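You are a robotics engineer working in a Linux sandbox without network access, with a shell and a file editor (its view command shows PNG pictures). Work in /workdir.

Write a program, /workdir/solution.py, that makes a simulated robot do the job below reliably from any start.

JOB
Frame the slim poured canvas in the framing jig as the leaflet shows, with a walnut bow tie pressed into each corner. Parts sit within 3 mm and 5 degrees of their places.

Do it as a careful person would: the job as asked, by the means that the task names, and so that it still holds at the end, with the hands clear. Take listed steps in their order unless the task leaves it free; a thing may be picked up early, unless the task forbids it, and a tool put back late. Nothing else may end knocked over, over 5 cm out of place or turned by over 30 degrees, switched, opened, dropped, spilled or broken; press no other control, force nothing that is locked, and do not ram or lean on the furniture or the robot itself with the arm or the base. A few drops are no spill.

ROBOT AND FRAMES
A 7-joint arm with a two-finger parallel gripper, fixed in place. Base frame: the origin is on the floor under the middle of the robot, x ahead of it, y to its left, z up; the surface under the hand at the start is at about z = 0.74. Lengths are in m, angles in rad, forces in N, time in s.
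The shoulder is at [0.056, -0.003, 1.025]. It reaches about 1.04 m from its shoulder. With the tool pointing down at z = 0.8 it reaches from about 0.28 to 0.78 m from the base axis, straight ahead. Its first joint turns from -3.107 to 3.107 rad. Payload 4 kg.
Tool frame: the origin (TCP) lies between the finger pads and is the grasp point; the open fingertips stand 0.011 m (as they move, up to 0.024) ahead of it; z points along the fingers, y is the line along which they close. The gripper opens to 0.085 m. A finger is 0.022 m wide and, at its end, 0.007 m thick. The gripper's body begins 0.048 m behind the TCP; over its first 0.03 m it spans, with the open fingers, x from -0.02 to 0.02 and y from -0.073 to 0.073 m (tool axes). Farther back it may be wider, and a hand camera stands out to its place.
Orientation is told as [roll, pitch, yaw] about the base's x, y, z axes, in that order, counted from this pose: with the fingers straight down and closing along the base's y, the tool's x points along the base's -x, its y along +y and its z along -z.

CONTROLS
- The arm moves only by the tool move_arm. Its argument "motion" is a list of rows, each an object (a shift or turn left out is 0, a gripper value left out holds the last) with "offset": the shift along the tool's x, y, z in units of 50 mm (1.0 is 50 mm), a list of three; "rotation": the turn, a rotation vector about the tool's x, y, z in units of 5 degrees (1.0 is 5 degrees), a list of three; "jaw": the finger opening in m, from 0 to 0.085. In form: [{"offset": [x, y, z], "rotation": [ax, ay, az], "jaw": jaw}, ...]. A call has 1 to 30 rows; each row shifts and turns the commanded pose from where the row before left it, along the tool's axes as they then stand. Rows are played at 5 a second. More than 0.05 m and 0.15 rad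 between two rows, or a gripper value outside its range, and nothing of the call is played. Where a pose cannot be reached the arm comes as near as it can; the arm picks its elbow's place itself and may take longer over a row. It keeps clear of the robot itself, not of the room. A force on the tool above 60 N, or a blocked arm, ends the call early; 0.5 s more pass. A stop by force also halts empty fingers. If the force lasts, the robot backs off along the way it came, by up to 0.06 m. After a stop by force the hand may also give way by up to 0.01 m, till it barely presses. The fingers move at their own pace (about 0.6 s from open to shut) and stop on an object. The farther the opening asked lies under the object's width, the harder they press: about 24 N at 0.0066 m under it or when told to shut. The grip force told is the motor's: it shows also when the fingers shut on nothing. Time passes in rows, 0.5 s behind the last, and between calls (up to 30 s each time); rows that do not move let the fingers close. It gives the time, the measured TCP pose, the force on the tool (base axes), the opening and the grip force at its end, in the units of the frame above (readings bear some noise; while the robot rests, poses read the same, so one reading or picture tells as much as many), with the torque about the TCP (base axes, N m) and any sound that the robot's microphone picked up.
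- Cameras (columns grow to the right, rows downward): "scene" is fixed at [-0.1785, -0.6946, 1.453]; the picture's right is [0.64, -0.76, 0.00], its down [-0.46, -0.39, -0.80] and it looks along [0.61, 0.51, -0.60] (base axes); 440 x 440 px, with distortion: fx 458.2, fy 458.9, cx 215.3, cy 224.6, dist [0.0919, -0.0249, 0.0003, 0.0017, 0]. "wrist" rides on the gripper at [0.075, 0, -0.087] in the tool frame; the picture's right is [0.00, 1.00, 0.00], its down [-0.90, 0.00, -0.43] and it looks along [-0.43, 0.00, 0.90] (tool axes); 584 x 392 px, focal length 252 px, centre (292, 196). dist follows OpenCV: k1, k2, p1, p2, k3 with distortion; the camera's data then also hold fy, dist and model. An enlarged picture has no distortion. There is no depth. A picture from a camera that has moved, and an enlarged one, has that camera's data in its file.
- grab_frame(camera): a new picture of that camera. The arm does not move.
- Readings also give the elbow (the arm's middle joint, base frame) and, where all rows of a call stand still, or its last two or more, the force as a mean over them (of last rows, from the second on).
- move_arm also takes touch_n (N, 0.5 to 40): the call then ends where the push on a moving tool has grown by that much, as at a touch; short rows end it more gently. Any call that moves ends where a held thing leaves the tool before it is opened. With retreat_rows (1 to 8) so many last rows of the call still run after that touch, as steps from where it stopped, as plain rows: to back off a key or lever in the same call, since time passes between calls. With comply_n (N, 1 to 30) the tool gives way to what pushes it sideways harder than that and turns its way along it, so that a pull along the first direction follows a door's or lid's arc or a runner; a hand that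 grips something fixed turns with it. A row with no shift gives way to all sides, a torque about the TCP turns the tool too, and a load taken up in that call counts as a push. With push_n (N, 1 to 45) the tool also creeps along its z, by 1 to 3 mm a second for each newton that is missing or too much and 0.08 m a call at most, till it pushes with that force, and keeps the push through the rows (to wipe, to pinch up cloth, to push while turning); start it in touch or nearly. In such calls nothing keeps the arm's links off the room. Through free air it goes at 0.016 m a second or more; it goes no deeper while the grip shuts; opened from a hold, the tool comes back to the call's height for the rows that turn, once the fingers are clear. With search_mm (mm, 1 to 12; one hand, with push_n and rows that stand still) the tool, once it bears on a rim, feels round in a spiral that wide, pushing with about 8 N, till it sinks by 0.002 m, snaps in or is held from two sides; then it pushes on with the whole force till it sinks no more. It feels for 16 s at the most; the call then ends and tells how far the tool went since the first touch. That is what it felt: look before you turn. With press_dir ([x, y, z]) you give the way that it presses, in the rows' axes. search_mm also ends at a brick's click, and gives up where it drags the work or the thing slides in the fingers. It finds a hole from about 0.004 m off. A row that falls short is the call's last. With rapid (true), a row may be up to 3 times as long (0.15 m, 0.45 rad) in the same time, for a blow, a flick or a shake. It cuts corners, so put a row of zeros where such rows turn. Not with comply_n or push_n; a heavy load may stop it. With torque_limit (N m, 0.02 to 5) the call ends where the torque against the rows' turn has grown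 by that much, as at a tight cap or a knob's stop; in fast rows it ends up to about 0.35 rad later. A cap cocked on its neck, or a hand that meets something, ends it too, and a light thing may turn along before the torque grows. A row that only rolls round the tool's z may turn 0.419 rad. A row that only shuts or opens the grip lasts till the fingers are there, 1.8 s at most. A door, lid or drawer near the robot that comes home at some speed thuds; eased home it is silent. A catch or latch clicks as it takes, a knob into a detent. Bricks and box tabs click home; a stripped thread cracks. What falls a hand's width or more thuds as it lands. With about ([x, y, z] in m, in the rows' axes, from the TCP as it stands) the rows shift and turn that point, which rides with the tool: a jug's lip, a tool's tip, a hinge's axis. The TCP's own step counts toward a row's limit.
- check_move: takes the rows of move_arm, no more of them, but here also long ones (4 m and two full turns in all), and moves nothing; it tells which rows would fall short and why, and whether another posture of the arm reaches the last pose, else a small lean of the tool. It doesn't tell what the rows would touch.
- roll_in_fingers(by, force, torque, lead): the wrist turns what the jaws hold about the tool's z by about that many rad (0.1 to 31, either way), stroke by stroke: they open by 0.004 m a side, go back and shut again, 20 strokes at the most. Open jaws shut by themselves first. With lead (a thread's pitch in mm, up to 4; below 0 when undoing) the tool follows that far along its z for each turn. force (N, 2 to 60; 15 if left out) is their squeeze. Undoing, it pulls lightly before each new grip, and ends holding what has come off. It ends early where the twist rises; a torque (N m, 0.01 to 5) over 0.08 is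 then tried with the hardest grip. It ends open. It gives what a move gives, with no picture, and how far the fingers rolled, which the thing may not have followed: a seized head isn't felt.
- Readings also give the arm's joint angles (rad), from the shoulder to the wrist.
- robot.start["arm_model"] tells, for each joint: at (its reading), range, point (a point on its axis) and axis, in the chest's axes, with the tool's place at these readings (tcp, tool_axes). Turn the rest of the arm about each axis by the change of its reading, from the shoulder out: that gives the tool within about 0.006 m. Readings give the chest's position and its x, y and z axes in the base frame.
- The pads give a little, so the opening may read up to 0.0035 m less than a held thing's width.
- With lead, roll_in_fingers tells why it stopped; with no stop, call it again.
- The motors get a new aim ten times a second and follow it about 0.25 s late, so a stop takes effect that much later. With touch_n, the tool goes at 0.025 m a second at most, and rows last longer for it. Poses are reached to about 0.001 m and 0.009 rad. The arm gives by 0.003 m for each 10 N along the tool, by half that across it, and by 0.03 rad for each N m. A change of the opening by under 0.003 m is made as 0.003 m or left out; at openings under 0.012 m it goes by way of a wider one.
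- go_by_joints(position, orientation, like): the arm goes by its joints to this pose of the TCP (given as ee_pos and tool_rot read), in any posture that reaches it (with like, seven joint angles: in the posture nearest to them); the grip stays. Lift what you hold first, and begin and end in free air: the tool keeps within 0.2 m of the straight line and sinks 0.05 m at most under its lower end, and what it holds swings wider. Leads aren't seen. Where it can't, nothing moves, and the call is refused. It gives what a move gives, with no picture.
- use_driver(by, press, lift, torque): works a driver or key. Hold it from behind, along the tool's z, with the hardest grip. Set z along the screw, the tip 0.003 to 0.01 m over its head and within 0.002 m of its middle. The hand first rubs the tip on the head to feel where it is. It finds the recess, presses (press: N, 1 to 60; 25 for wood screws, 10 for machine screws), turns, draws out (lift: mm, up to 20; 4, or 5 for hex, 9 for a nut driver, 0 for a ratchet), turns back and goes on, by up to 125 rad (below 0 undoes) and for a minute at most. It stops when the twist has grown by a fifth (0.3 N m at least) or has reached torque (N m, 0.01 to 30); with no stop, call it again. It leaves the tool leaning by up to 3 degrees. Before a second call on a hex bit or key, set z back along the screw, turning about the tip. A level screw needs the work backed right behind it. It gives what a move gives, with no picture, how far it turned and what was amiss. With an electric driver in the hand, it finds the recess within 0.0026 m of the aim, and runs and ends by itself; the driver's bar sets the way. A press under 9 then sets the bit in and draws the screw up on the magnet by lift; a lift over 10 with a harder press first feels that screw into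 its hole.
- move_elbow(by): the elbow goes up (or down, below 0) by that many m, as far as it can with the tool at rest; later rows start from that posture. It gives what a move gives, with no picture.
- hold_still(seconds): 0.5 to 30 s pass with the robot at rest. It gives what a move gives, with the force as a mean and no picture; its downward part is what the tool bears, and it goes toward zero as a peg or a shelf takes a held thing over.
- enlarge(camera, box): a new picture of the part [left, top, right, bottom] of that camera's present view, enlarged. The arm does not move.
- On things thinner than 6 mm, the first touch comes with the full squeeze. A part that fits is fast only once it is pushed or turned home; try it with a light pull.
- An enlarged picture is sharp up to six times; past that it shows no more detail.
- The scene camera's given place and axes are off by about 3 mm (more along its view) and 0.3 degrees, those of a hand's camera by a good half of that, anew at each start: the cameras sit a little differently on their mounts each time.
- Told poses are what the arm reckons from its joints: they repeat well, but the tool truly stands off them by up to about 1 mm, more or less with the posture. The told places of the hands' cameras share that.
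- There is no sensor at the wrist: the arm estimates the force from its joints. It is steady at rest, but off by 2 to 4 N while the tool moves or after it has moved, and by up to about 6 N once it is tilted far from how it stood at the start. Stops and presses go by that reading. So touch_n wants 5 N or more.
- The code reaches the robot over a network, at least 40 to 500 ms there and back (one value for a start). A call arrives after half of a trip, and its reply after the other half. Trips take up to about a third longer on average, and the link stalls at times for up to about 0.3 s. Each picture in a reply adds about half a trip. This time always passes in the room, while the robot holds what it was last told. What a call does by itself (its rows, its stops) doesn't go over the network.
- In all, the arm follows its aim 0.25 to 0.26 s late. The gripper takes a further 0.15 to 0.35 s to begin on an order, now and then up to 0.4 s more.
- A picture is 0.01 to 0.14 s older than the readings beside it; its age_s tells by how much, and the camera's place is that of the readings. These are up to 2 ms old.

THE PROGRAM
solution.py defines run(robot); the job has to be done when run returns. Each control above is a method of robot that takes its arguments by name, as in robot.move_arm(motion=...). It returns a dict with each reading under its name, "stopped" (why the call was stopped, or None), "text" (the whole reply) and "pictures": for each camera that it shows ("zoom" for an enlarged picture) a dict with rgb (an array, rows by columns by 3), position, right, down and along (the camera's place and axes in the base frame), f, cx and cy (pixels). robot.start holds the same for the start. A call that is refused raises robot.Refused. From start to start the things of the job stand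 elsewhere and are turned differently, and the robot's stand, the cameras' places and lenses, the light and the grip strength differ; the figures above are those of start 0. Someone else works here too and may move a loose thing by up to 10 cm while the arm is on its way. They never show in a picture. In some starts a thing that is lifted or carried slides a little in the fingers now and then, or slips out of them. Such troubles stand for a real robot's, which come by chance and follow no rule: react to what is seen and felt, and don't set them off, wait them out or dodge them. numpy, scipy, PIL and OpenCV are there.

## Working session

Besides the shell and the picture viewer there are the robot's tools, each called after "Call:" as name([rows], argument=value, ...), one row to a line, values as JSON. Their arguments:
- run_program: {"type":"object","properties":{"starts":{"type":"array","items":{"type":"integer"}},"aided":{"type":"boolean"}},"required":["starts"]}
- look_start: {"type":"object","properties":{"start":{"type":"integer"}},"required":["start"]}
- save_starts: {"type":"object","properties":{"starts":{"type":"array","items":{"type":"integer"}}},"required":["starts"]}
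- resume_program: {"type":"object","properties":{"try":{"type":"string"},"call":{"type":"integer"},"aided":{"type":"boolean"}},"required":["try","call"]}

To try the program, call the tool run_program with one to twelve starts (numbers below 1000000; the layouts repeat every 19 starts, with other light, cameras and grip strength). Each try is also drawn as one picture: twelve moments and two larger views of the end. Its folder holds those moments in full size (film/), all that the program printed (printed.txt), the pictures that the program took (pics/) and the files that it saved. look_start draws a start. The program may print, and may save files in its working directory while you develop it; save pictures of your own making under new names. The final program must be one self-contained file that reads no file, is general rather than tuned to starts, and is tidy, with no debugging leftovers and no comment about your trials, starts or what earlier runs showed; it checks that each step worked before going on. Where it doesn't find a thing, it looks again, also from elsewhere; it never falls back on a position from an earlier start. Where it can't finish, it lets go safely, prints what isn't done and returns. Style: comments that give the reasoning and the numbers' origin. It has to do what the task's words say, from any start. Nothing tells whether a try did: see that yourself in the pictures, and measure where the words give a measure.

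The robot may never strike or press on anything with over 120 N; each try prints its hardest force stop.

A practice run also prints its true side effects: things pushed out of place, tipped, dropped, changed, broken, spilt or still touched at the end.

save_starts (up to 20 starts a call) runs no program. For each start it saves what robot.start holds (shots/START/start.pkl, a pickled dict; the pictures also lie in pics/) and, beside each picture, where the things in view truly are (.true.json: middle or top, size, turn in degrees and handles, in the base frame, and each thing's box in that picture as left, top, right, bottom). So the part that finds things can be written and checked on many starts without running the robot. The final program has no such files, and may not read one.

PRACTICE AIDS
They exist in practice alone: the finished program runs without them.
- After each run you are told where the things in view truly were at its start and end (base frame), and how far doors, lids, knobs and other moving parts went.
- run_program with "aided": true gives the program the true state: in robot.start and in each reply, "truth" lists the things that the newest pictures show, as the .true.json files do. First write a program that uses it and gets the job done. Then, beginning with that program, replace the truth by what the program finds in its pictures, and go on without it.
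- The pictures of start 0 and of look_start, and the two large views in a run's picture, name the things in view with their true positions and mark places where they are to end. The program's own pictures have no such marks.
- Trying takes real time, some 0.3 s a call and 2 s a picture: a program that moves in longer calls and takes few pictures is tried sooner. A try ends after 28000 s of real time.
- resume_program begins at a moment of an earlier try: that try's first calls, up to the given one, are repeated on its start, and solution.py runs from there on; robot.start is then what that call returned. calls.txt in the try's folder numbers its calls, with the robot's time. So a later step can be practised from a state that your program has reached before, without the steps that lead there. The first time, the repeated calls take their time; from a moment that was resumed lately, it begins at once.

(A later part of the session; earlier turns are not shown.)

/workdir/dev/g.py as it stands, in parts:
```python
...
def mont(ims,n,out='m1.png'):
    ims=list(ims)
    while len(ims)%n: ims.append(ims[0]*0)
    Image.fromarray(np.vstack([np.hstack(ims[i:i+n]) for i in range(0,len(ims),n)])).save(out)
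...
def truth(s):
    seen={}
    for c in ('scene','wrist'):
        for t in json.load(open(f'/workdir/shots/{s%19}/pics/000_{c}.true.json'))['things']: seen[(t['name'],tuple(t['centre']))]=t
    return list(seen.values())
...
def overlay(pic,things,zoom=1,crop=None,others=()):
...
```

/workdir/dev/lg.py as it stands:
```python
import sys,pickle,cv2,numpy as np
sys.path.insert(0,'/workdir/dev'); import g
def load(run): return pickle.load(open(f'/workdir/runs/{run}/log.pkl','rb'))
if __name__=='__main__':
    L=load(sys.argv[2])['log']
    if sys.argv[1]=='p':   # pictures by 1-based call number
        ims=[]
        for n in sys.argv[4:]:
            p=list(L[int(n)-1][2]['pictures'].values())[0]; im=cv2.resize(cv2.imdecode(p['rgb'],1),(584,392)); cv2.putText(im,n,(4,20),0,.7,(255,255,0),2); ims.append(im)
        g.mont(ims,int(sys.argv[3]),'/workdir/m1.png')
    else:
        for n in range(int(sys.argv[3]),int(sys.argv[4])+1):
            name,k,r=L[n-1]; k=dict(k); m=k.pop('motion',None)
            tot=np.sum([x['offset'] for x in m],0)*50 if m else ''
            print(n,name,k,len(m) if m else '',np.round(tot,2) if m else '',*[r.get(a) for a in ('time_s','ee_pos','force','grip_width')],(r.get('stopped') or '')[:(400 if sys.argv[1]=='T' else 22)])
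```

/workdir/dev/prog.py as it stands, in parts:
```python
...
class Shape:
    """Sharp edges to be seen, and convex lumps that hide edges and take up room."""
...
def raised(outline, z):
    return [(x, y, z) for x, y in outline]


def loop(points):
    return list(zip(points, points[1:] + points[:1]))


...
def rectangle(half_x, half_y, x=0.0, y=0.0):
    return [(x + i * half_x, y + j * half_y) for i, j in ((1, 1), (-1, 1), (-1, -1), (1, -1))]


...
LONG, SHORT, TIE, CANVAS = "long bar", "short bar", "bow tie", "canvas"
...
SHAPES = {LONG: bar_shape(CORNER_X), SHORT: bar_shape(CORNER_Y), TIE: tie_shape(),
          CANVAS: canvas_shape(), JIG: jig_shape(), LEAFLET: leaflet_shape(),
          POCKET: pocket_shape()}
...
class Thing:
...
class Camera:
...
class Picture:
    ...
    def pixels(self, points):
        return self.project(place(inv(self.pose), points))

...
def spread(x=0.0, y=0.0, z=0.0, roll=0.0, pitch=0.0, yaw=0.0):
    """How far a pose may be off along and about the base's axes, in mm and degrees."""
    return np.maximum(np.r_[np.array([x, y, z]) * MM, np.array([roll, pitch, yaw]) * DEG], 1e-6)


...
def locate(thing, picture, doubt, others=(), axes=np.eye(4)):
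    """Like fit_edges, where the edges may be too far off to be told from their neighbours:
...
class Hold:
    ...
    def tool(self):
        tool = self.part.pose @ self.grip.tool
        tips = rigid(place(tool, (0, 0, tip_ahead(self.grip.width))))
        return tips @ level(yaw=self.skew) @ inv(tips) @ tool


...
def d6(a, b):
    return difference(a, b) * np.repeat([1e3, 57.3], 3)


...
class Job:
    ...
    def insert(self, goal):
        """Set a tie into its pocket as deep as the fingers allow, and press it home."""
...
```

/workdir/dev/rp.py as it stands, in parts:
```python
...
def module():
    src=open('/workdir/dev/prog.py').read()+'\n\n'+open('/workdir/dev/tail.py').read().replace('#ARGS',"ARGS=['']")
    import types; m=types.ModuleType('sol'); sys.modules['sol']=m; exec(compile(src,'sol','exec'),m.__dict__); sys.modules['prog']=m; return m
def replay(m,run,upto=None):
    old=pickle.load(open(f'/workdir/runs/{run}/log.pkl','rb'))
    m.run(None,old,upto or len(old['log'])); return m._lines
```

```bash
cd /workdir; for s in 4 5 7; do echo "== $s"; grep -v " look \| grip \|halves\|laid\|check 0.[89]\|check 1\|press" runs/015_start$s/notes.txt | cut -c1-170; done
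```

```text
== 4
26 calib 0.96 [-0.02 0.36 2.31 0.60 -1.35 -0.32] [594.94 -30.03] 90.09
26 survey 16902 c[0.809 0.255] l[0.371 0.211] l[0.522 0.248] s[0.452 0.003] s[ 0.616 -0.277] b[ 0.728 -0.412] b[ 0.335 -0.113] b[ 0.443 -0.343] b[ 0.626 -0.375]
26 MOVE long bar 1 [370.97 211.07] -> [548.94 -30.11] skew 0.00 lean 0.00 cost 0.00
35 held 1.00 199 [0.17 0.30 0.01 -0.04 -0.49 0.07]
44 MOVE long bar 0 [521.58 247.61] -> [640.94 -29.96] skew 0.00 lean 0.00 cost 0.00
53 held 1.00 194 [-0.41 -0.44 0.01 -0.16 0.45 -0.06]
62 MOVE short bar 0 [452.09 2.96] -> [594.78 68.97] skew 0.00 lean nan cost 0.00
71 held 0.98 158 [0.19 -0.28 0.02 0.21 -0.08 -0.03]
80 MOVE short bar 1 [615.95 -276.80] -> [595.10 -129.03] skew 0.00 lean 0.00 cost 0.00
89 held 0.77 161 [2.45 0.82 -0.01 0.08 -2.68 0.42]
103 SURPRISE the short bar does not go into its place
107 down stopped in row 2: th [-0.21 0.07 3.03]
129 survey 15513 c[0.81  0.254] s[ 0.634 -0.224] b[ 0.443 -0.344] b[ 0.335 -0.114] b[ 0.627 -0.378] b[ 0.729 -0.413]
129 MOVE short bar 1 [633.77 -224.30] -> [595.10 -129.03] skew 0.00 lean 0.00 cost 0.00
139 held 0.98 158 [0.25 0.41 0.01 0.05 0.13 0.12]
147 MOVE bow tie 3 [442.67 -343.95] -> [641.10 -128.96] skew 0.00 lean 0.00 cost 0.00
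156 held 0.63 259 [0.37 0.18 -0.01 0.57 0.08 -0.01]
161   peck 0.30 [0.19 -0.05] [-0.19 0.16] -6.90 [-1.00 1.50 0.80] None
169 check 0.65 255 [0.41 -1.05 0.11 0.00 -0.00 0.39]
169 MOVE bow tie 1 [334.71 -113.71] -> [640.78 69.04] skew 0.00 lean 0.00 cost 0.00
178 held 0.58 261 [-0.35 0.07 -0.00 -0.20 0.02 -0.04]
181   peck 0.30 [-0.21 0.27] [0.22 -0.01] -6.31 [1.20 -0.60 0.10] None
189 check 0.61 264 [-0.27 0.21 -0.05 -0.00 0.00 0.21]
189 MOVE bow tie 0 [626.61 -377.89] -> [548.78 68.89] skew 0.00 lean 0.00 cost 0.00
197 SURPRISE the arm stopped: stopped in row 8: the held thing left the tool; the commanded pose is now the measured one
220 survey 15501 c[0.81  0.254] b[ 0.641 -0.205] b[ 0.729 -0.413]
220 MOVE bow tie 0 [640.82 -204.65] -> [548.78 68.89] skew 0.00 lean 0.00 cost 1.68
230 held 0.64 255 [-0.39 -0.50 -0.00 -0.32 0.08 0.09]
235   peck 0.30 [0.00 -0.66] [0.28 -0.82] -0.30 [-3.00 -0.70 9.20] None
241   peck 0.90 [-0.28 1.04] [0.14 0.48] -0.40 [-3.70 0.10 9.90] None
247   peck -0.30 [0.14 -0.94] [0.35 -1.01] -0.30 [-1.70 0.60 0.90] stopped in row 2: th
251   peck 1.50 [0.29 1.61] [0.71 1.47] -0.30 [-4.30 0.20 9.90] None
256   peck -0.90 [0.00 -1.08] [0.35 -1.29] -0.40 [-2.10 -0.10 1.70] stopped in row 2: th
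260   peck 0.60 [0.22 0.69] [0.64 0.26] -0.40 [-1.50 -1.20 1.30] stopped in row 2: th
266   peck 0 [0.50 -0.58] [0.56 -0.86] -0.50 [-2.70 -1.40 11.10] None
270   peck 2.10 [0.29 2.03] [0.57 1.61] -0.50 [-1.50 0.70 1.70] stopped in row 2: th
274   peck -1.50 [0.28 -1.36] [0.56 -1.93] -0.80 [0.80 -2.20 1.00] stopped in row 2: th
277   peck 0.30 [0.00 0.48] [0.07 0.27] -0.70 [-2.70 -1.30 11.20] None
281   peck 0.90 [-0.07 0.97] [0.29 0.48] -0.70 [-1.90 0.50 2.20] stopped in row 2: th
287   peck -0.30 [0.64 0.26] [1.13 -0.58] -0.80 [-4.70 -1.40 10.40] None
288 SURPRISE a bow tie does not go into its pocket
292 down stopped in row 2: th [-0.14 -0.33 0.60]
314 survey 16869 c[0.809 0.255] b[0.465 0.058] b[ 0.728 -0.412]
314 MOVE bow tie 0 [465.01 58.09] -> [548.78 68.89] skew 0.00 lean 0.00 cost 0.00
323 held 0.65 267 [0.38 -0.03 -0.00 0.33 -0.02 0.06]
325   peck 0.30 [-0.19 0.20] [0.09 -0.47] -1.90 [-3.50 0.00 7.70] None
331   peck 0.90 [-0.04 1.33] [0.31 0.91] -0.50 [-4.20 0.30 11.10] None
333 SURPRISE the arm stopped: stopped in row 1: the held thing left the tool; the commanded pose is now the measured one
356 survey 17352 c[0.81  0.255] b[ 0.729 -0.412] b[0.677 0.451]
356 MOVE bow tie None [728.51 -411.72] -> [618.38 -342.40] skew 0.00 lean 15.00 cost 0.75
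358 SURPRISE the bow tie is not where it was
== 5
26 calib 0.99 [0.00 -2.24 1.65 -2.15 -0.00 -0.14] [595.10 -129.96] 89.94
26 survey 16254 c[0.849 0.198] l[0.388 0.038] l[0.636 0.193] s[ 0.445 -0.378] s[ 0.407 -0.195] b[ 0.534 -0.468] b[ 0.707 -0.339] b[ 0.581 -0.487] b[ 0.793 -0.471]
26 MOVE long bar 1 [387.52 38.47] -> [549.10 -129.91] skew 0.00 lean 0.00 cost 0.00
35 held 0.99 198 [0.66 -0.25 0.01 -0.11 -0.11 -0.05]
42 MOVE long bar 0 [636.18 192.73] -> [641.10 -130.00] skew 0.00 lean 0.00 cost 0.00
50 SURPRISE the arm stopped: stopped in row 11: the held thing left the tool; the commanded pose is now the measured one
73 survey 17163 c[0.849 0.199] l[0.642 0.066] s[ 0.407 -0.195] s[ 0.445 -0.378] b[ 0.581 -0.487] b[ 0.793 -0.471] b[ 0.707 -0.339] b[ 0.534 -0.468]
73 MOVE long bar 0 [642.39 66.32] -> [641.10 -130.00] skew 0.00 lean 0.00 cost 0.00
82 held 1.00 195 [0.06 -0.11 0.01 -0.27 0.10 -0.57]
91 MOVE short bar 0 [407.08 -194.96] -> [595.20 -30.96] skew 0.00 lean 0.00 cost 0.00
98 SURPRISE the arm stopped: stopped in row 3: the held thing left the tool; the commanded pose is now the measured one
121 survey 13935 c[0.849 0.198] s[ 0.409 -0.193] s[ 0.445 -0.378] b[ 0.534 -0.468] b[ 0.793 -0.471] b[ 0.581 -0.488] b[ 0.707 -0.339]
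121 MOVE short bar 0 [408.65 -193.40] -> [595.20 -30.96] skew 0.00 lean 0.00 cost 0.00
130 held 0.99 156 [-0.61 0.25 0.01 0.07 0.03 0.02]
138 MOVE short bar 1 [444.95 -377.90] -> [595.00 -228.96] skew 0.00 lean nan cost 0.00
147 held 1.00 154 [-0.07 0.25 0.01 0.10 -0.12 -0.12]
155 MOVE bow tie 3 [533.53 -467.81] -> [641.00 -229.00] skew 0.00 lean nan cost 0.00
164 held 0.67 266 [-0.21 -0.15 -0.01 0.42 -0.02 -0.10]
169   peck 0.30 [-0.20 -0.29] [0.30 0.41] -7.11 [0.10 -1.00 -0.70] None
177 MOVE bow tie 0 [580.90 -487.57] -> [549.20 -30.91] skew 0.00 lean 0.00 cost 0.00
179 SURPRISE the bow tie is not where it was
202 survey 15600 c[0.849 0.198] b[ 0.492 -0.501] b[ 0.793 -0.471] b[ 0.707 -0.339]
202 MOVE bow tie 0 [492.01 -500.67] -> [549.20 -30.91] skew 0.00 lean 0.00 cost 0.00
212 held 0.67 270 [-0.23 0.38 -0.01 0.62 0.09 -0.16]
215   peck 0.30 [-0.06 0.51] [0.08 0.17] -7.20 [-0.90 0.40 -1.10] None
223 MOVE bow tie None [792.87 -470.86] -> [609.04 -357.18] skew 0.00 lean 30.00 cost 1.50
231 SURPRISE the arm stopped: stopped in row 8: the held thing left the tool; the commanded pose is now the measured one
254 survey 15015 c[0.849 0.198] b[ 0.707 -0.339] b[ 0.605 -0.292]
254 MOVE bow tie 1 [605.36 -292.47] -> [641.20 -31.00] skew 0.00 lean 0.00 cost 1.78
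257 SURPRISE the bow tie is not where it was
== 7
26 calib 0.93 [-0.45 0.45 -0.32 1.93 0.64 0.40] [545.12 -79.02] 90.08
26 survey 15849 c[0.743 0.214] l[0.582 0.248] l[0.378 0.165] s[ 0.501 -0.325] s[ 0.323 -0.061] b[ 0.414 -0.157] b[ 0.607 -0.396] b[ 0.618 -0.331] b[ 0.674 -0.076]
26 MOVE long bar 1 [581.99 247.58] -> [499.12 -79.09] skew 0.00 lean 0.00 cost 0.00
33 SURPRISE the arm stopped: stopped in row 3: the held thing left the tool; the commanded pose is now the measured one
56 survey 17538 c[0.74  0.222] l[0.576 0.24 ] l[0.377 0.166] s[ 0.501 -0.325] s[ 0.323 -0.06 ] b[ 0.619 -0.331] b[ 0.415 -0.157] b[ 0.674 -0.076] b[ 0.607 -0.395]
56 MOVE long bar 1 [576.10 239.50] -> [499.12 -79.09] skew 0.00 lean 0.00 cost 0.00
65 held 1.00 188 [0.12 -0.61 0.01 -0.08 -0.34 0.08]
73 MOVE long bar 0 [377.24 166.02] -> [591.12 -78.95] skew 0.00 lean 0.00 cost 0.00
82 held 1.00 183 [0.03 0.45 0.01 -0.25 0.28 0.01]
91 MOVE short bar 0 [500.85 -324.56] -> [544.97 19.98] skew 0.00 lean 0.00 cost 0.00
100 held 0.97 155 [-0.22 0.66 0.02 0.21 -0.19 -0.02]
117 MOVE short bar None [322.64 -60.33] -> [394.66 -60.02] skew 0.00 lean 15.00 cost 1.25
126 down stopped in row 2: th [1.07 -1.03 -0.20]
128 MOVE short bar 1 [388.86 -58.48] -> [545.26 -178.02] skew 0.00 lean 0.00 cost 0.00
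137 held 0.71 156 [0.27 -0.05 -0.00 0.03 0.40 -0.27]
150 SURPRISE the short bar does not go into its place
154 down stopped in row 2: th [1.04 0.80 2.80]
176 survey 15108 c[0.74  0.222] s[ 0.527 -0.287] b[ 0.607 -0.396] b[ 0.415 -0.158] b[ 0.674 -0.077] b[ 0.618 -0.331]
176 MOVE short bar 1 [526.77 -286.71] -> [545.26 -178.02] skew 0.00 lean 0.00 cost 0.00
186 held 0.95 156 [-0.07 -0.55 0.02 0.19 0.16 -0.26]
193 MOVE bow tie 3 [607.25 -395.53] -> [591.26 -177.95] skew 0.00 lean 0.00 cost 0.00
202 held 0.64 258 [-0.60 -0.23 -0.00 0.56 0.10 -0.09]
207   peck 0.30 [-0.15 -0.14] [0.34 -0.70] -0.71 [-1.50 0.40 11.00] None
213   peck 0.90 [-0.43 0.85] [-0.15 0.71] -6.71 [-0.60 -1.10 1.10] None
221 MOVE bow tie 1 [414.71 -157.69] -> [590.97 20.05] skew 0.00 lean 0.00 cost 0.00
223 SURPRISE the bow tie is not where it was
246 survey 16632 c[0.744 0.215] b[ 0.365 -0.146] b[ 0.618 -0.332] b[ 0.674 -0.076]
246 MOVE bow tie 1 [365.24 -145.68] -> [590.97 20.05] skew 0.00 lean 0.00 cost 0.00
255 held 0.62 246 [0.59 -0.45 -0.00 -0.01 -0.05 -0.41]
257   peck 0.30 [0.02 -0.02] [-0.22 -0.10] -6.70 [0.70 -1.90 2.10] None
265 check 0.59 247 [-0.42 0.82 0.06 -0.00 -0.00 0.78]
265 MOVE bow tie 0 [617.91 -331.50] -> [498.97 19.91] skew 0.00 lean 0.00 cost 0.00
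274 held 0.63 258 [-0.56 -0.47 -0.00 0.27 0.02 0.19]
279   peck 0.30 [0.48 0.22] [-0.58 -0.12] -6.20 [3.70 -2.40 0.90] None
287 MOVE bow tie 2 [674.10 -76.42] -> [499.26 -178.09] skew 0.00 lean 0.00 cost 0.00
296 held 0.65 261 [0.60 0.30 0.00 -0.22 0.01 0.10]
301   peck 0.30 [0.20 0.70] [-0.01 0.63] -6.40 [0.70 0.40 1.40] None
309 MOVE canvas 0 [743.76 214.57] -> [545.12 -79.02] skew 0.00 lean 0.00 cost 0.00
311 MOVE canvas 0 [740.17 221.98] -> [545.12 -79.02] skew 0.00 lean 0.00 cost 0.00
319 SURPRISE the arm stopped: stopped in row 20: the held thing left the tool; the commanded pose is now the measured one
342 survey 19182
342 SURPRISE a canvas was not found
```

```bash
cd /workdir; grep "halves" runs/015_start*/notes.txt | cut -c10-100 | awk '{printf "%s%s",$0,(NR%2?"   |  ":"\n")}'; sed -n '/^80 /,/^147 /p' runs/015_start4/notes.txt | cut -c1-140; python dev/lg.py t 015_start4 322 336; python dev/lg.py p 015_start4 2 89 222 225 230 323 169
```

```text
start1/notes.txt:106  halves 0.89 [-0.20 -0.19] 0.88 [-0.35 1.46]   |  start1/notes.txt:132  halves 0.94 [0.73 0.48] 1.00 [0.67 0.71]
start1/notes.txt:165  halves 0.92 [-0.15 -0.09] 1.00 [-0.36 -0.42]   |  start1/notes.txt:221  halves 1.00 [-0.24 1.28] 0.99 [-0.52 0.83]
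start2/notes.txt:108  halves 0.69 [0.50 0.17] 0.83 [0.82 -0.03]   |  start2/notes.txt:130  halves 0.83 [0.77 0.46] 0.78 [-0.51 -0.20]
start2/notes.txt:154  halves 0.76 [0.45 -0.72] 0.83 [0.08 -0.70]   |  start2/notes.txt:175  halves 0.80 [0.37 -0.94] 0.84 [0.37 -0.21]
start4/notes.txt:156  halves 0.81 [0.07 -0.13] 0.99 [-0.13 -0.02]   |  start4/notes.txt:178  halves 1.00 [0.60 -0.44] 1.00 [0.47 0.74]
start4/notes.txt:230  halves 0.93 [-1.18 -1.50] 0.88 [-1.24 0.55]   |  start4/notes.txt:323  halves 0.82 [1.49 -0.58] 0.86 [1.39 1.38]
start5/notes.txt:164  halves 0.72 [0.47 -0.13] 0.93 [0.07 0.22]   |  start5/notes.txt:212  halves 0.72 [-0.04 0.07] 0.86 [0.00 -0.08]
start6/notes.txt:139  halves 0.85 [0.54 -0.49] 1.00 [0.19 -0.67]   |  start6/notes.txt:161  halves 0.80 [0.12 -0.99] 0.98 [-0.59 -0.47]
start6/notes.txt:181  halves 0.89 [0.68 0.50] 0.86 [-0.08 0.61]   |  start6/notes.txt:212  halves 1.00 [0.69 0.43] 0.97 [-0.18 0.15]
start7/notes.txt:202  halves 0.81 [0.28 -0.45] 0.93 [-0.35 0.62]   |  start7/notes.txt:255  halves 0.84 [0.25 0.61] 0.90 [-0.03 0.45]
start7/notes.txt:274  halves 0.82 [0.52 0.14] 0.91 [0.20 1.04]   |  start7/notes.txt:296  halves 0.84 [-0.08 0.04] 0.86 [-0.85 0.20]
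80 check 0.92 137 [0.31 -0.37 0.25 0.26 -0.55 -0.02]
80 MOVE short bar 1 [615.95 -276.80] -> [595.10 -129.03] skew 0.00 lean 0.00 cost 0.00
82 look short bar 1.00 332 [0.42 0.90 0.15]
85 look short bar 1.00 324 [0.12 0.25 -0.02]
86 grip 31.90 [0.32 0.14 0.76 0.11 -0.29 0.13]
89 held 0.77 161 [2.45 0.82 -0.01 0.08 -2.68 0.42]
92 laid stopped in row 3: th [0.81 -0.04 8.53 0.32 -0.34 0.34] [-0.20 1.30 -0.50]
97 laid stopped in row 3: th [0.27 -2.07 11.73 0.08 -0.79 -0.27] [-0.20 0.50 -1.60]
102 laid stopped in row 4: th [-0.08 0.23 3.23 0.26 -0.16 0.06] [-1.60 -2.00 -0.50]
103 SURPRISE the short bar does not go into its place
107 down stopped in row 2: th [-0.21 0.07 3.03]
129 survey 15513 c[0.81  0.254] s[ 0.634 -0.224] b[ 0.443 -0.344] b[ 0.335 -0.114] b[ 0.627 -0.378] b[ 0.729 -0.413]
129 MOVE short bar 1 [633.77 -224.30] -> [595.10 -129.03] skew 0.00 lean 0.00 cost 0.00
132 look short bar 1.00 331 [-0.32 0.26 0.12]
135 look short bar 0.99 322 [0.13 0.00 -0.02]
136 grip 31.90 [-0.15 -0.23 -0.54 0.17 0.00 0.03]
139 held 0.98 158 [0.25 0.41 0.01 0.05 0.13 0.12]
143 laid stopped in row 4: th [0.08 0.21 -0.09 0.17 0.02 0.24] [-0.30 0.30 0.80]
147 check 0.93 137 [-0.01 0.12 0.24 0.24 0.42 0.14]
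322 move_arm {} 4 [ 51.47 -66.91  -3.09] 566.6 [0.5497, 0.0686, 0.8249] [-1.0, -0.4, 0.3] 0.0199 
323 enlarge {'camera': 'wrist', 'box': [241, 188, 345, 258]}   None None None None 
324 move_arm {} 3 [-0.9  -1.07 20.  ] 568.9 [0.5491, 0.0699, 0.8049] [0.1, -0.9, -0.4] 0.0199 
325 move_arm {'touch_n': 12} 2 [-0.03 -0.    8.5 ] 570.1 [0.5497, 0.0696, 0.8009] [-3.5, 0.0, 7.7] 0.0199 
326 move_arm {} 2 [  0.04   0.   -10.5 ] 571.5 [0.5489, 0.0694, 0.8074] [-2.1, -0.9, -0.9] 0.0199 
327 move_arm {} 3 [-0.61 -0.    2.  ] 572.9 [0.549, 0.0695, 0.8052] [-0.8, -0.2, -1.0] 0.0199 
328 move_arm {} 3 [-0.91 -0.48 -0.  ] 574.4 [0.5484, 0.0709, 0.8054] [-0.1, 0.7, -1.5] 0.0199 
329 move_arm {} 3 [0.25 0.04 0.  ] 575.9 [0.5484, 0.0709, 0.8047] [-0.5, 1.1, 0.4] 0.0199 
330 move_arm {} 3 [0.17 0.03 0.  ] 577.4 [0.5484, 0.0708, 0.805] [-1.8, 0.0, 0.4] 0.0199 
331 move_arm {'touch_n': 12} 2 [-0.03 -0.    8.5 ] 578.7 [0.5489, 0.0707, 0.8023] [-4.2, 0.3, 11.1] 0.0199 
332 move_arm {} 2 [  0.04   0.   -10.5 ] 580.0 [0.5491, 0.0705, 0.807] [-0.5, 0.1, 0.7] 0.0161 
333 move_arm {} 3 [1.68 0.41 2.01] 580.7 [0.5493, 0.0706, 0.8071] [-1.0, 0.3, -0.9] 0.0 stopped in row 1: the 
334 move_arm {} 3 [0. 0. 0.] 582.2 [0.5492, 0.0707, 0.807] [-1.1, 0.2, -1.0] 0.0 
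335 move_arm {} 1 [0. 0. 0.] 583.7 [0.5492, 0.0706, 0.807] [-1.1, 0.2, -1.0] 0.012 
336 move_arm {} 2 [  0.09   0.01 -23.2 ] 585.0 [0.549, 0.0703, 0.8312] [0.1, 0.5, 0.9] 0.012 Traceback (most recent call last):
  File "/workdir/dev/lg.py", line 9, in <module>
    p=list(L[int(n)-1][2]['pictures'].values())[0]; im=cv2.resize(cv2.imdecode(p['rgb'],1),(584,392)); cv2.putText(im,n,(4,20),0,.7,(255,255,0),2); ims.append(im)
      ~~~~~~~~~~~~~~~~~~~~~~~~~~~~~~~~~~~~~~~~~^^^
IndexError: list index out of range
```

View /workdir/m1.png

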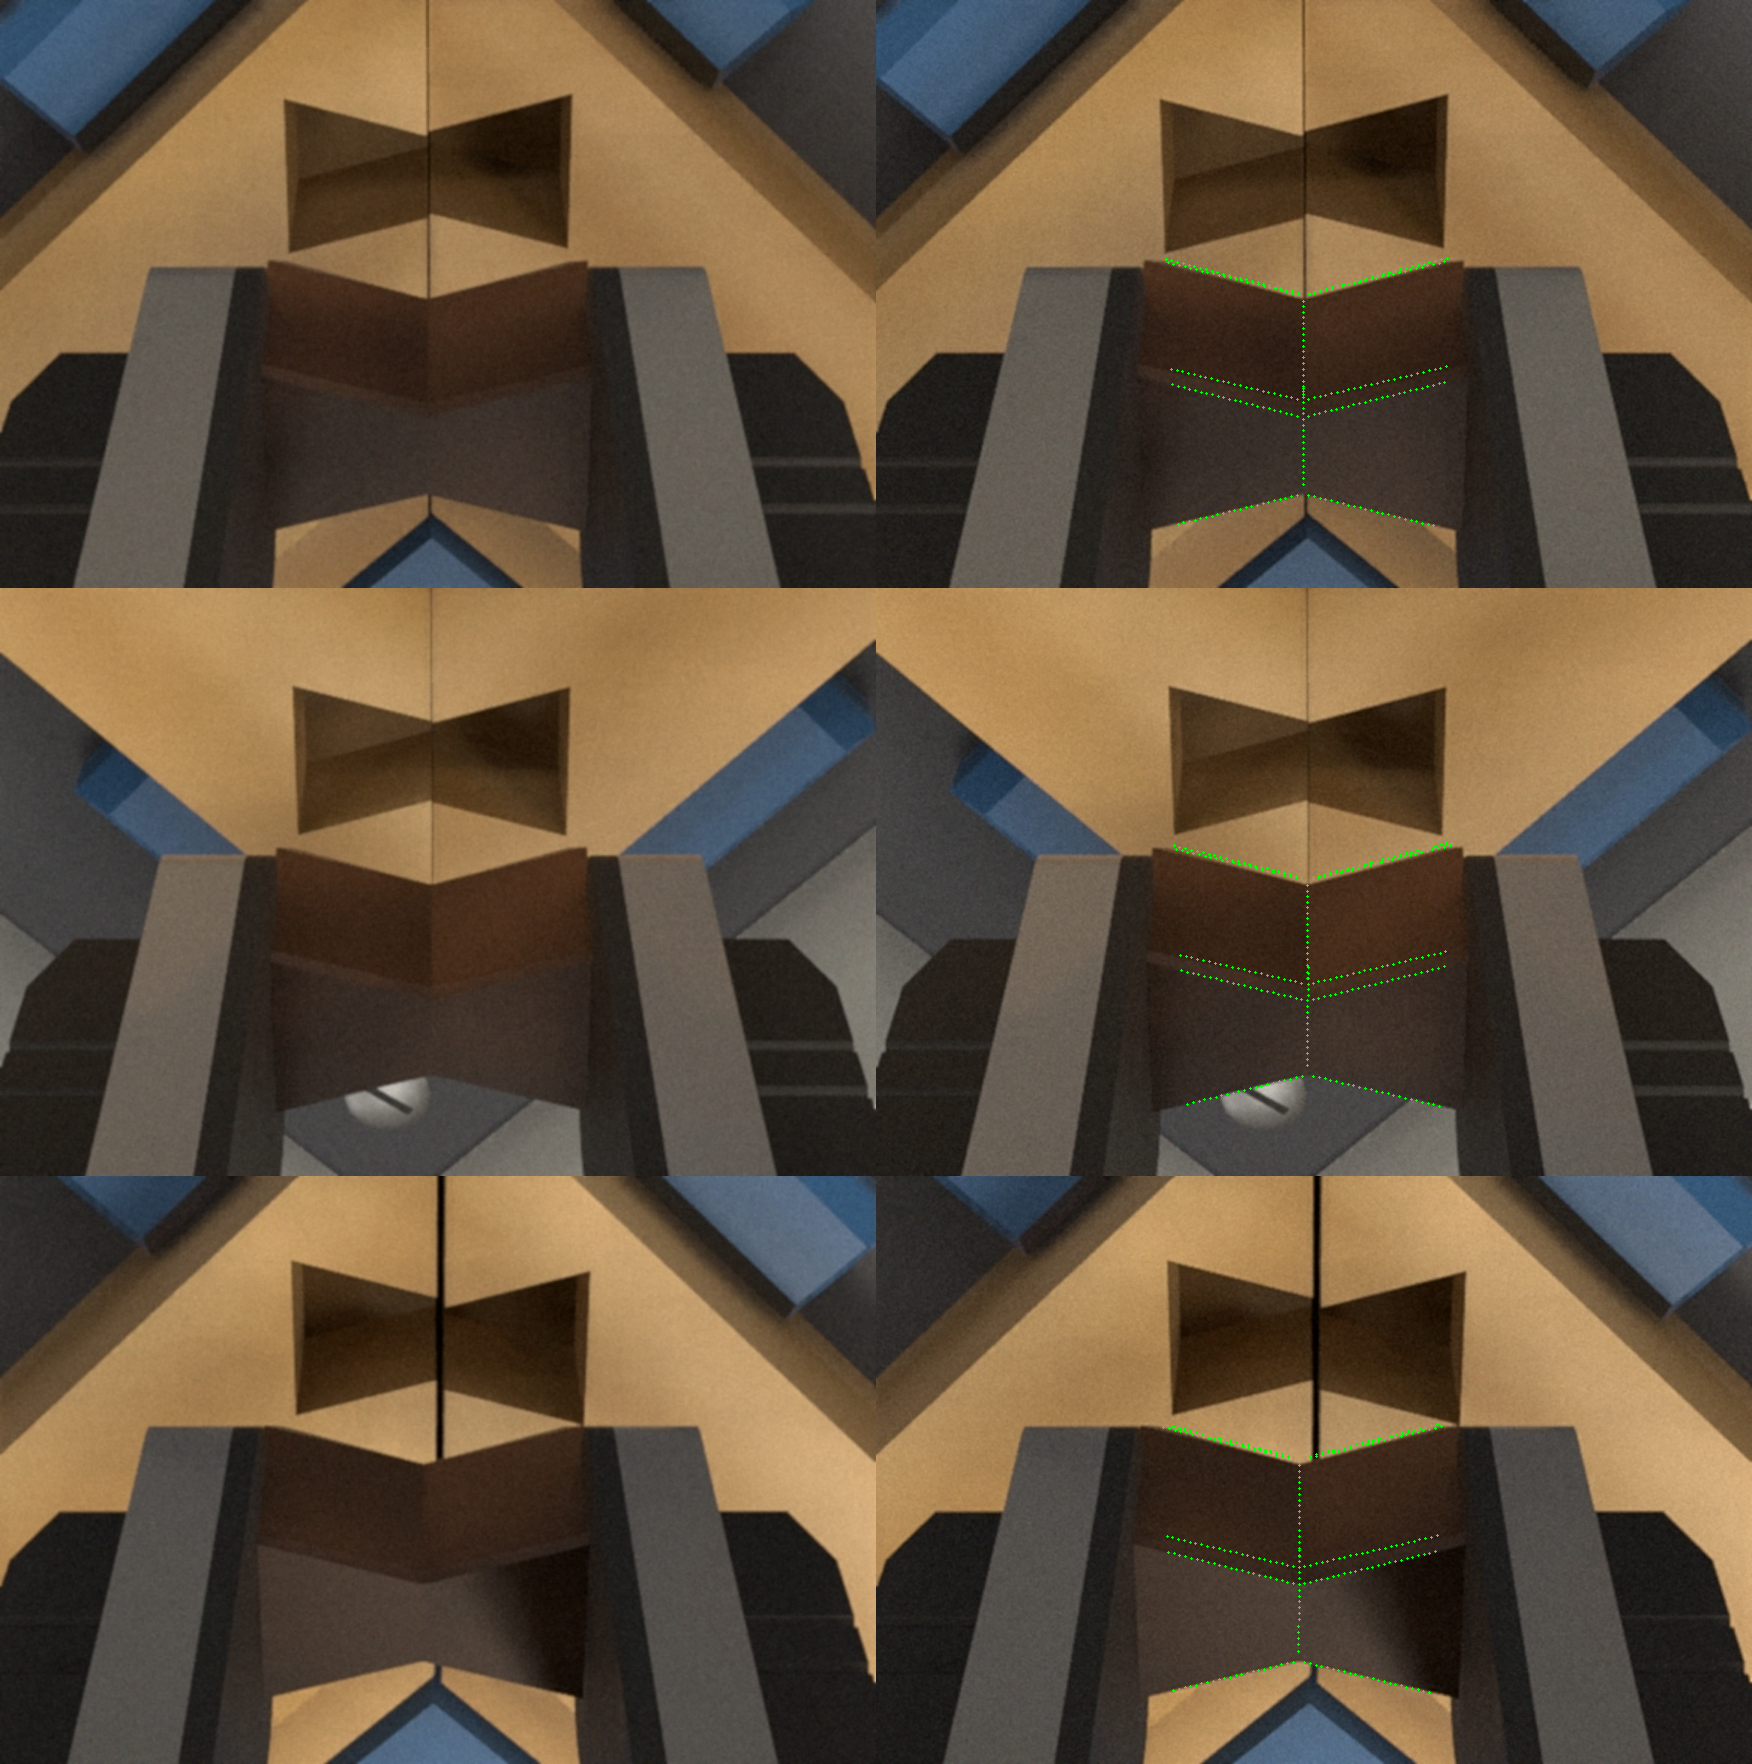

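```bash
cd /workdir; cat > dev/t_held.py <<'E'
import sys; sys.path.insert(0,'dev'); import rp,g,pickle,copy,numpy as np
ims=[]
for run in sys.argv[1:]:
    m=rp.module(); cases=[]
    orig=m.Job.measure_held
    def mh(self,picture):
        cases.append((len(m._REC.log),picture,self.held.kind,picture.tool@self.held.pose)); return orig(self,picture)
    m.Job.measure_held=mh
    rp.replay(m,run)
    pickle.dump([(n,k,pose,dict(rgb=p.rgb.astype('u1'),f=p.focal,cx=p.centre[0]+.5,cy=p.centre[1]+.5,position=p.told[:3,3],right=p.told[:3,0],down=p.told[:3,1],along=p.told[:3,2]),(p.camera.mount,p.camera.error,p.camera.grey)) for n,p,k,pose in cases],open(f'runs/{run}/held.pkl','wb'))
E
python dev/t_held.py 015_start1 015_start2 015_start4 > /dev/null & python dev/t_held.py 015_start5 015_start6 015_start7 >/dev/null; wait
cat > dev/t_held2.py <<'E'
import sys,glob; sys.path.insert(0,'dev'); import g,pickle,numpy as np
from prog import *
np.set_printoptions(precision=2); ims=[]
for f in sorted(glob.glob('runs/015*/held.pkl')):
    for n,k,pose,shot,cam in pickle.load(open(f,'rb')):
        if k==TIE: continue
        p=Picture(shot,Camera(*cam),.054 if k==CANVAS else .032); h=Thing(k,pose)
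        a=locate(h,p,spread(6,.5,.05,.3,2,.5),axes=p.tool); b=locate(h,p,spread(6,.5,2.5,.3,4,.5),axes=p.tool)
        if k==CANVAS or a.support<.93: print(f[9:15],n,k,'%.2f'%a.support,d6(pose,a.pose),'%.2f'%b.support,d6(pose,b.pose))
        if k==CANVAS or a.support<.8: ims.append(g.overlay(p,[Thing(k,b.pose)],2)[:620,280:900])
g.mont(ims,3)
E
python dev/t_held2.py
```

```text
start1 243 canvas 0.86 [ 0.03 -0.55 -0.02  0.06  0.35  0.21] 0.97 [-0.04 -0.59 -1.58  0.04  0.08  0.45]
start2 240 canvas 0.79 [ 0.05  0.17 -0.02  0.    1.09 -0.15] 0.96 [-0.35 -0.06 -2.5   0.01 -0.31  0.22]
start4 89 short bar 0.77 [ 2.4   0.72 -0.02  0.02 -2.66  0.32] 0.97 [ 0.28  0.37 -3.2  -0.07 -0.23  0.16]
start6 294 canvas 0.58 [ 1.15 -0.08  0.    0.01 -4.18 -0.85] 0.97 [-0.48 -0.28  5.05  0.03  3.2  -0.75]
start7 137 short bar 0.73 [ 0.27 -0.05 -0.    0.03  0.39 -0.26] 0.94 [-0.02 -0.54 -3.38  0.04 -0.78 -0.05]sol:1349: RuntimeWarning: invalid value encountered in arccos
sol:1349: RuntimeWarning: invalid value encountered in arccos
sol:1349: RuntimeWarning: invalid value encountered in arccos
```

View /workdir/m1.png

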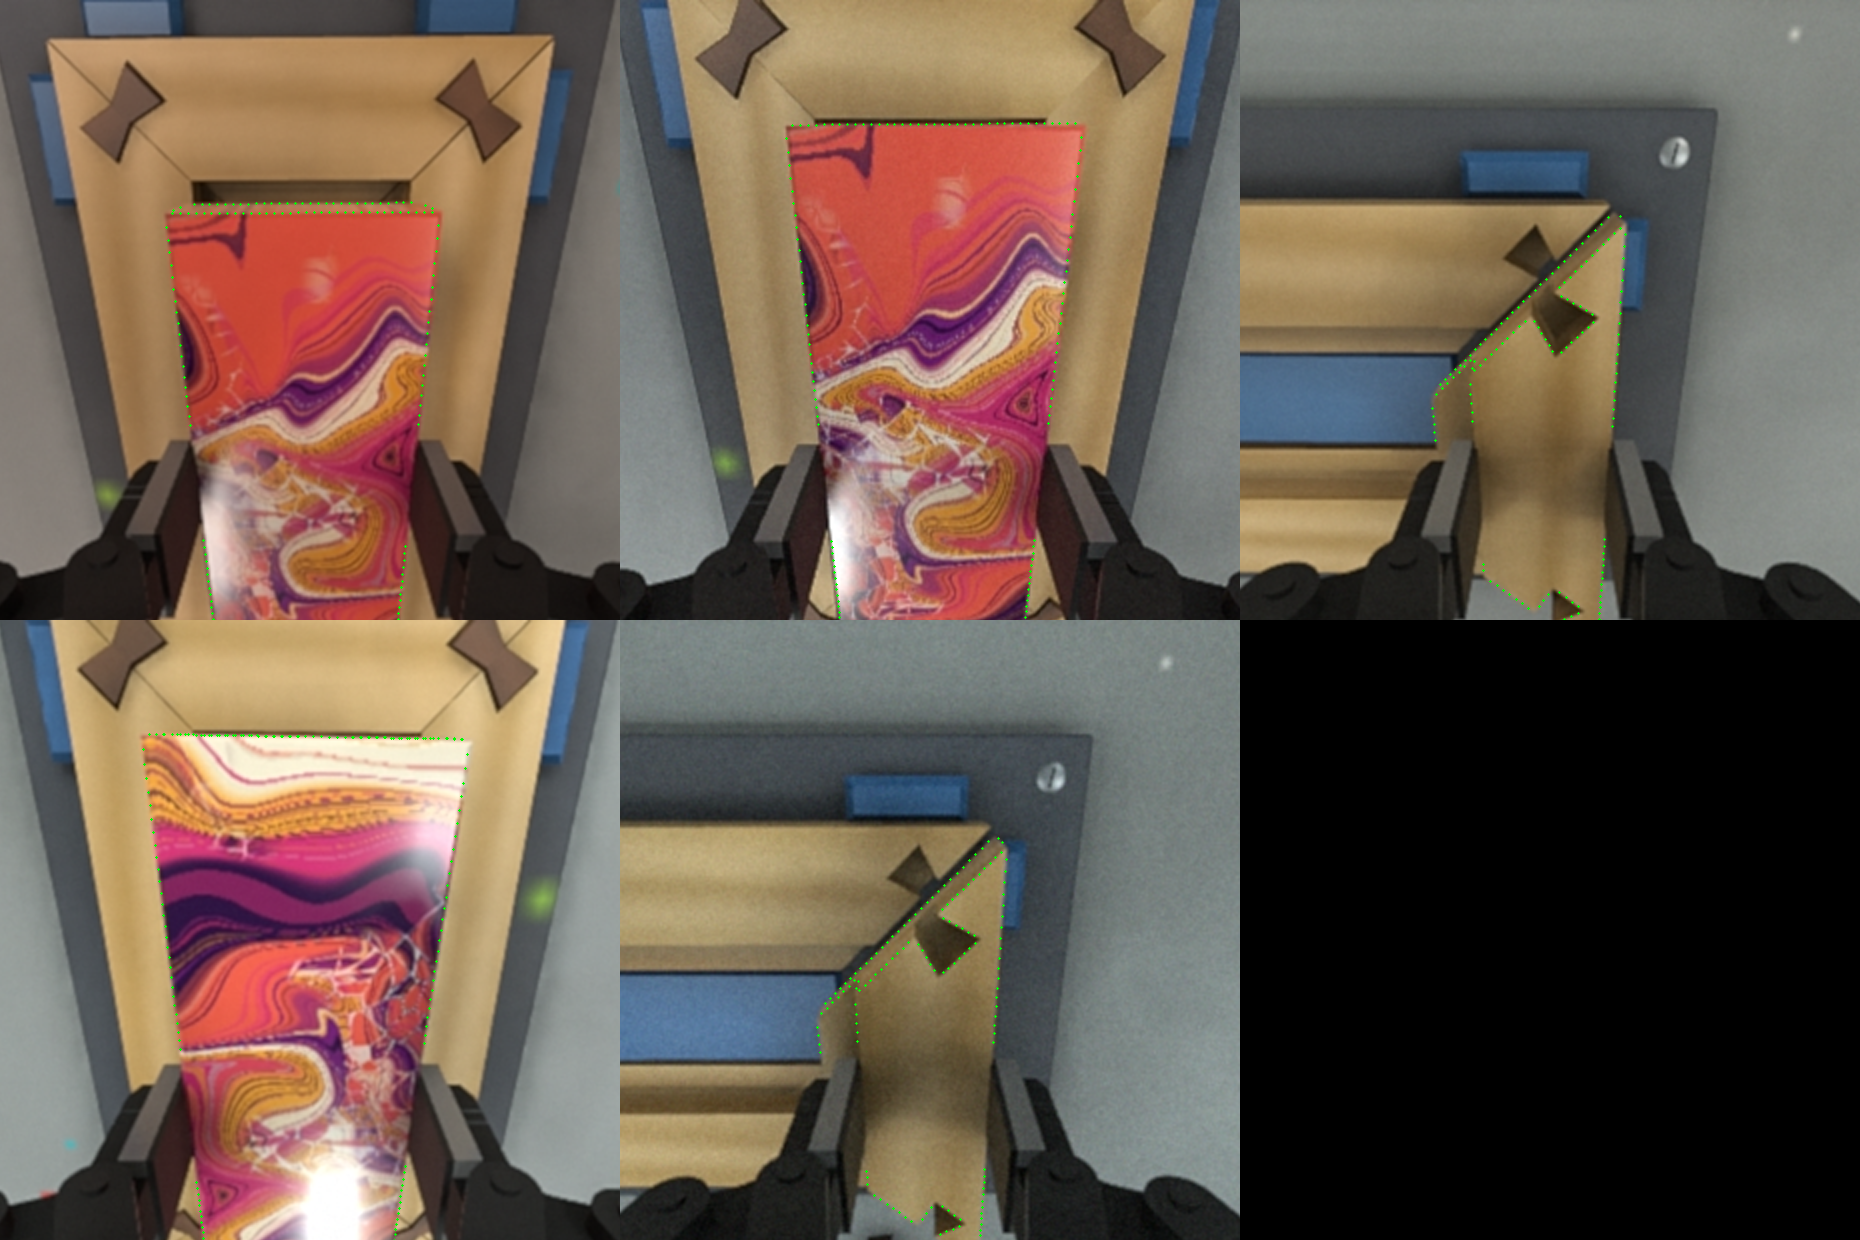

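```bash
cd /workdir; cat dev/t_find.py; cat > dev/t3.py <<'E'
import sys; sys.path.insert(0,'dev')
from t_find import *
for t in g.truth(3): print(t['name'],t['centre'],t.get('size'),t.get('turn_deg',t.get('turn')))
P=load(3); ims=[]
for p in P:
    u=p.pixels(np.array([[.6,-.66,.76]]))[0]
    if (u>40).all() and (u<p.size-40).all(): ims.append(g.overlay(p,[],5,(u,60)))
g.mont(ims,3)
E
python dev/t3.py
cat > dev/t_can3.py <<'E'
import sys,glob; sys.path.insert(0,'dev'); import g,pickle,numpy as np
from prog import *
import prog
np.set_printoptions(precision=2)
for inset,h in ((0,20),(.3,20),(.5,20),(.7,20),(0,19),(0,18)):
    low,high=raised(rectangle(80,27),0),raised(rectangle(80-inset,27-inset),h)
    SHAPES[CANVAS]=Shape(loop(low)+loop(high)+list(zip(low,high)),[low+high])
    for f in sorted(glob.glob('runs/015*/held.pkl')):
      for n,k,pose,shot,cam in pickle.load(open(f,'rb')):
        if k!=CANVAS: continue
        p=Picture(shot,Camera(*cam),.054); h_=Thing(k,pose)
        b=locate(h_,p,spread(6,.5,2.5,.3,4,.5),axes=p.tool); print(inset,h,f[9:15],'%.2f'%b.support,d6(pose,b.pose))
E
python dev/t_can3.py
```

```text
import sys,time; sys.path.insert(0,'dev')
import g, prog
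from prog import *
def load(s):
    S=g.survey(s); st=g.pickle.load(open(f'shots/{s}/start.pkl','rb'))
    T=rigid(st['ee_pos']); T[:3,:3]=Rotation.from_euler('xyz',st['tool_rot']).as_matrix()@g.R0
    cam=Camera(inv(T)@told_pose(st['pictures']['wrist']),np.eye(4),np.median(np.vstack([p['rgb'][:220:4,150:430:4].reshape(-1,3) for p in S]),0))
    return [Picture(p,cam,.085) for p in S]
if __name__=='__main__':
  prog.DEBUG='-v' in sys.argv
  for s in [int(a) for a in sys.argv[1:] if a!='-v']:
    P=load(s); t0=time.time(); jig=find_jig(P); t1=time.time(); lf=find_leaflet(P); t2=time.time()
    parts=find_parts(P,KIT,[t for t in (jig,lf) if t]); t3=time.time()
    o=[]
    for p in parts:
        T=[t for t in g.truth(s) if p.kind.split()[0] in t['name']]; t=min(T,key=lambda t:norm(p.middle[:2]-t['centre'][:2]))
        o.append(f"{p.kind[0]}{norm(p.middle[:2]-t['centre'][:2])*1e3:.0f}/{wrap(yaw_of(p.pose)/DEG-t['yaw'],180 if p.kind==TIE else 360):.0f}")
    print(s,len(parts),jig.pose[:2,3].round(3),round(yaw_of(jig.pose)/DEG,1),lf and (place(lf.pose,(.096,0,0))[:2].round(3),round(yaw_of(lf.pose)/DEG)),*o,f'{t1-t0:.0f} {t2-t1:.0f} {t3-t2:.0f}s')
long frame bar [0.378, 0.082, 0.749] [0.23, 0.044, 0.018] None
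short frame bar [0.412, -0.274, 0.749] [0.124, 0.044, 0.018] None
long frame bar [0.555, 0.159, 0.749] [0.23, 0.044, 0.018] None
short frame bar [0.419, -0.442, 0.749] [0.124, 0.044, 0.018] None
walnut bow tie [0.62, -0.671, 0.747] [0.02, 0.012, 0.014] None
walnut bow tie [0.565, -0.359, 0.747] [0.02, 0.012, 0.014] None
walnut bow tie [0.673, -0.162, 0.747] [0.02, 0.012, 0.014] None
walnut bow tie [0.601, -0.41, 0.747] [0.02, 0.012, 0.014] None
slim poured canvas [0.68, 0.086, 0.75] [0.16, 0.054, 0.02] None
0 20 start1 0.97 [-0.04 -0.59 -1.58  0.04  0.08  0.45]
0 20 start2 0.96 [-0.35 -0.06 -2.5   0.01 -0.31  0.22]
0 20 start6 0.97 [-0.48 -0.28  5.05  0.03  3.2  -0.75]
0.3 20 start1 0.69 [ 1.88 -0.5  -0.02  0.03  0.68  0.4 ]
0.3 20 start2 0.95 [-0.1  -0.02 -1.39  0.01 -0.32  0.21]
0.3 20 start6 0.97 [-0.48 -0.29  6.06  0.03  3.17 -0.74]
0.5 20 start1 0.91 [ 0.16 -0.52  0.97  0.04  1.16  0.41]
0.5 20 start2 0.95 [ 0.07 -0.02 -0.67  0.01 -0.31  0.23]
0.5 20 start6 0.92 [-0.51 -0.3   6.84  0.03  3.06 -0.75]
0.7 20 start1 0.65 [ 4.38 -0.71 -2.37  0.05  6.61  0.21]
0.7 20 start2 0.96 [ 0.28 -0.    0.09  0.02 -0.48  0.19]
0.7 20 start6 0.94 [-1.15 -0.26  7.41  0.03  3.31 -0.72]
0 19 start1 0.80 [ 5.6  -0.47 -0.22  0.03  0.71  0.42]
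0 19 start2 0.96 [-0.35 -0.06 -1.53  0.01 -0.32  0.22]
0 19 start6 0.97 [-0.43 -0.28  6.01  0.03  3.21 -0.74]
0 18 start1 0.80 [ 5.61 -0.47  0.76  0.03  0.7   0.42]
0 18 start2 0.88 [ 0.68 -0.1  -0.33  0.01 -0.85  0.1 ]
0 18 start6 0.61 [ 0.99 -0.57  0.2   0.01 -5.05 -0.7 ]
```

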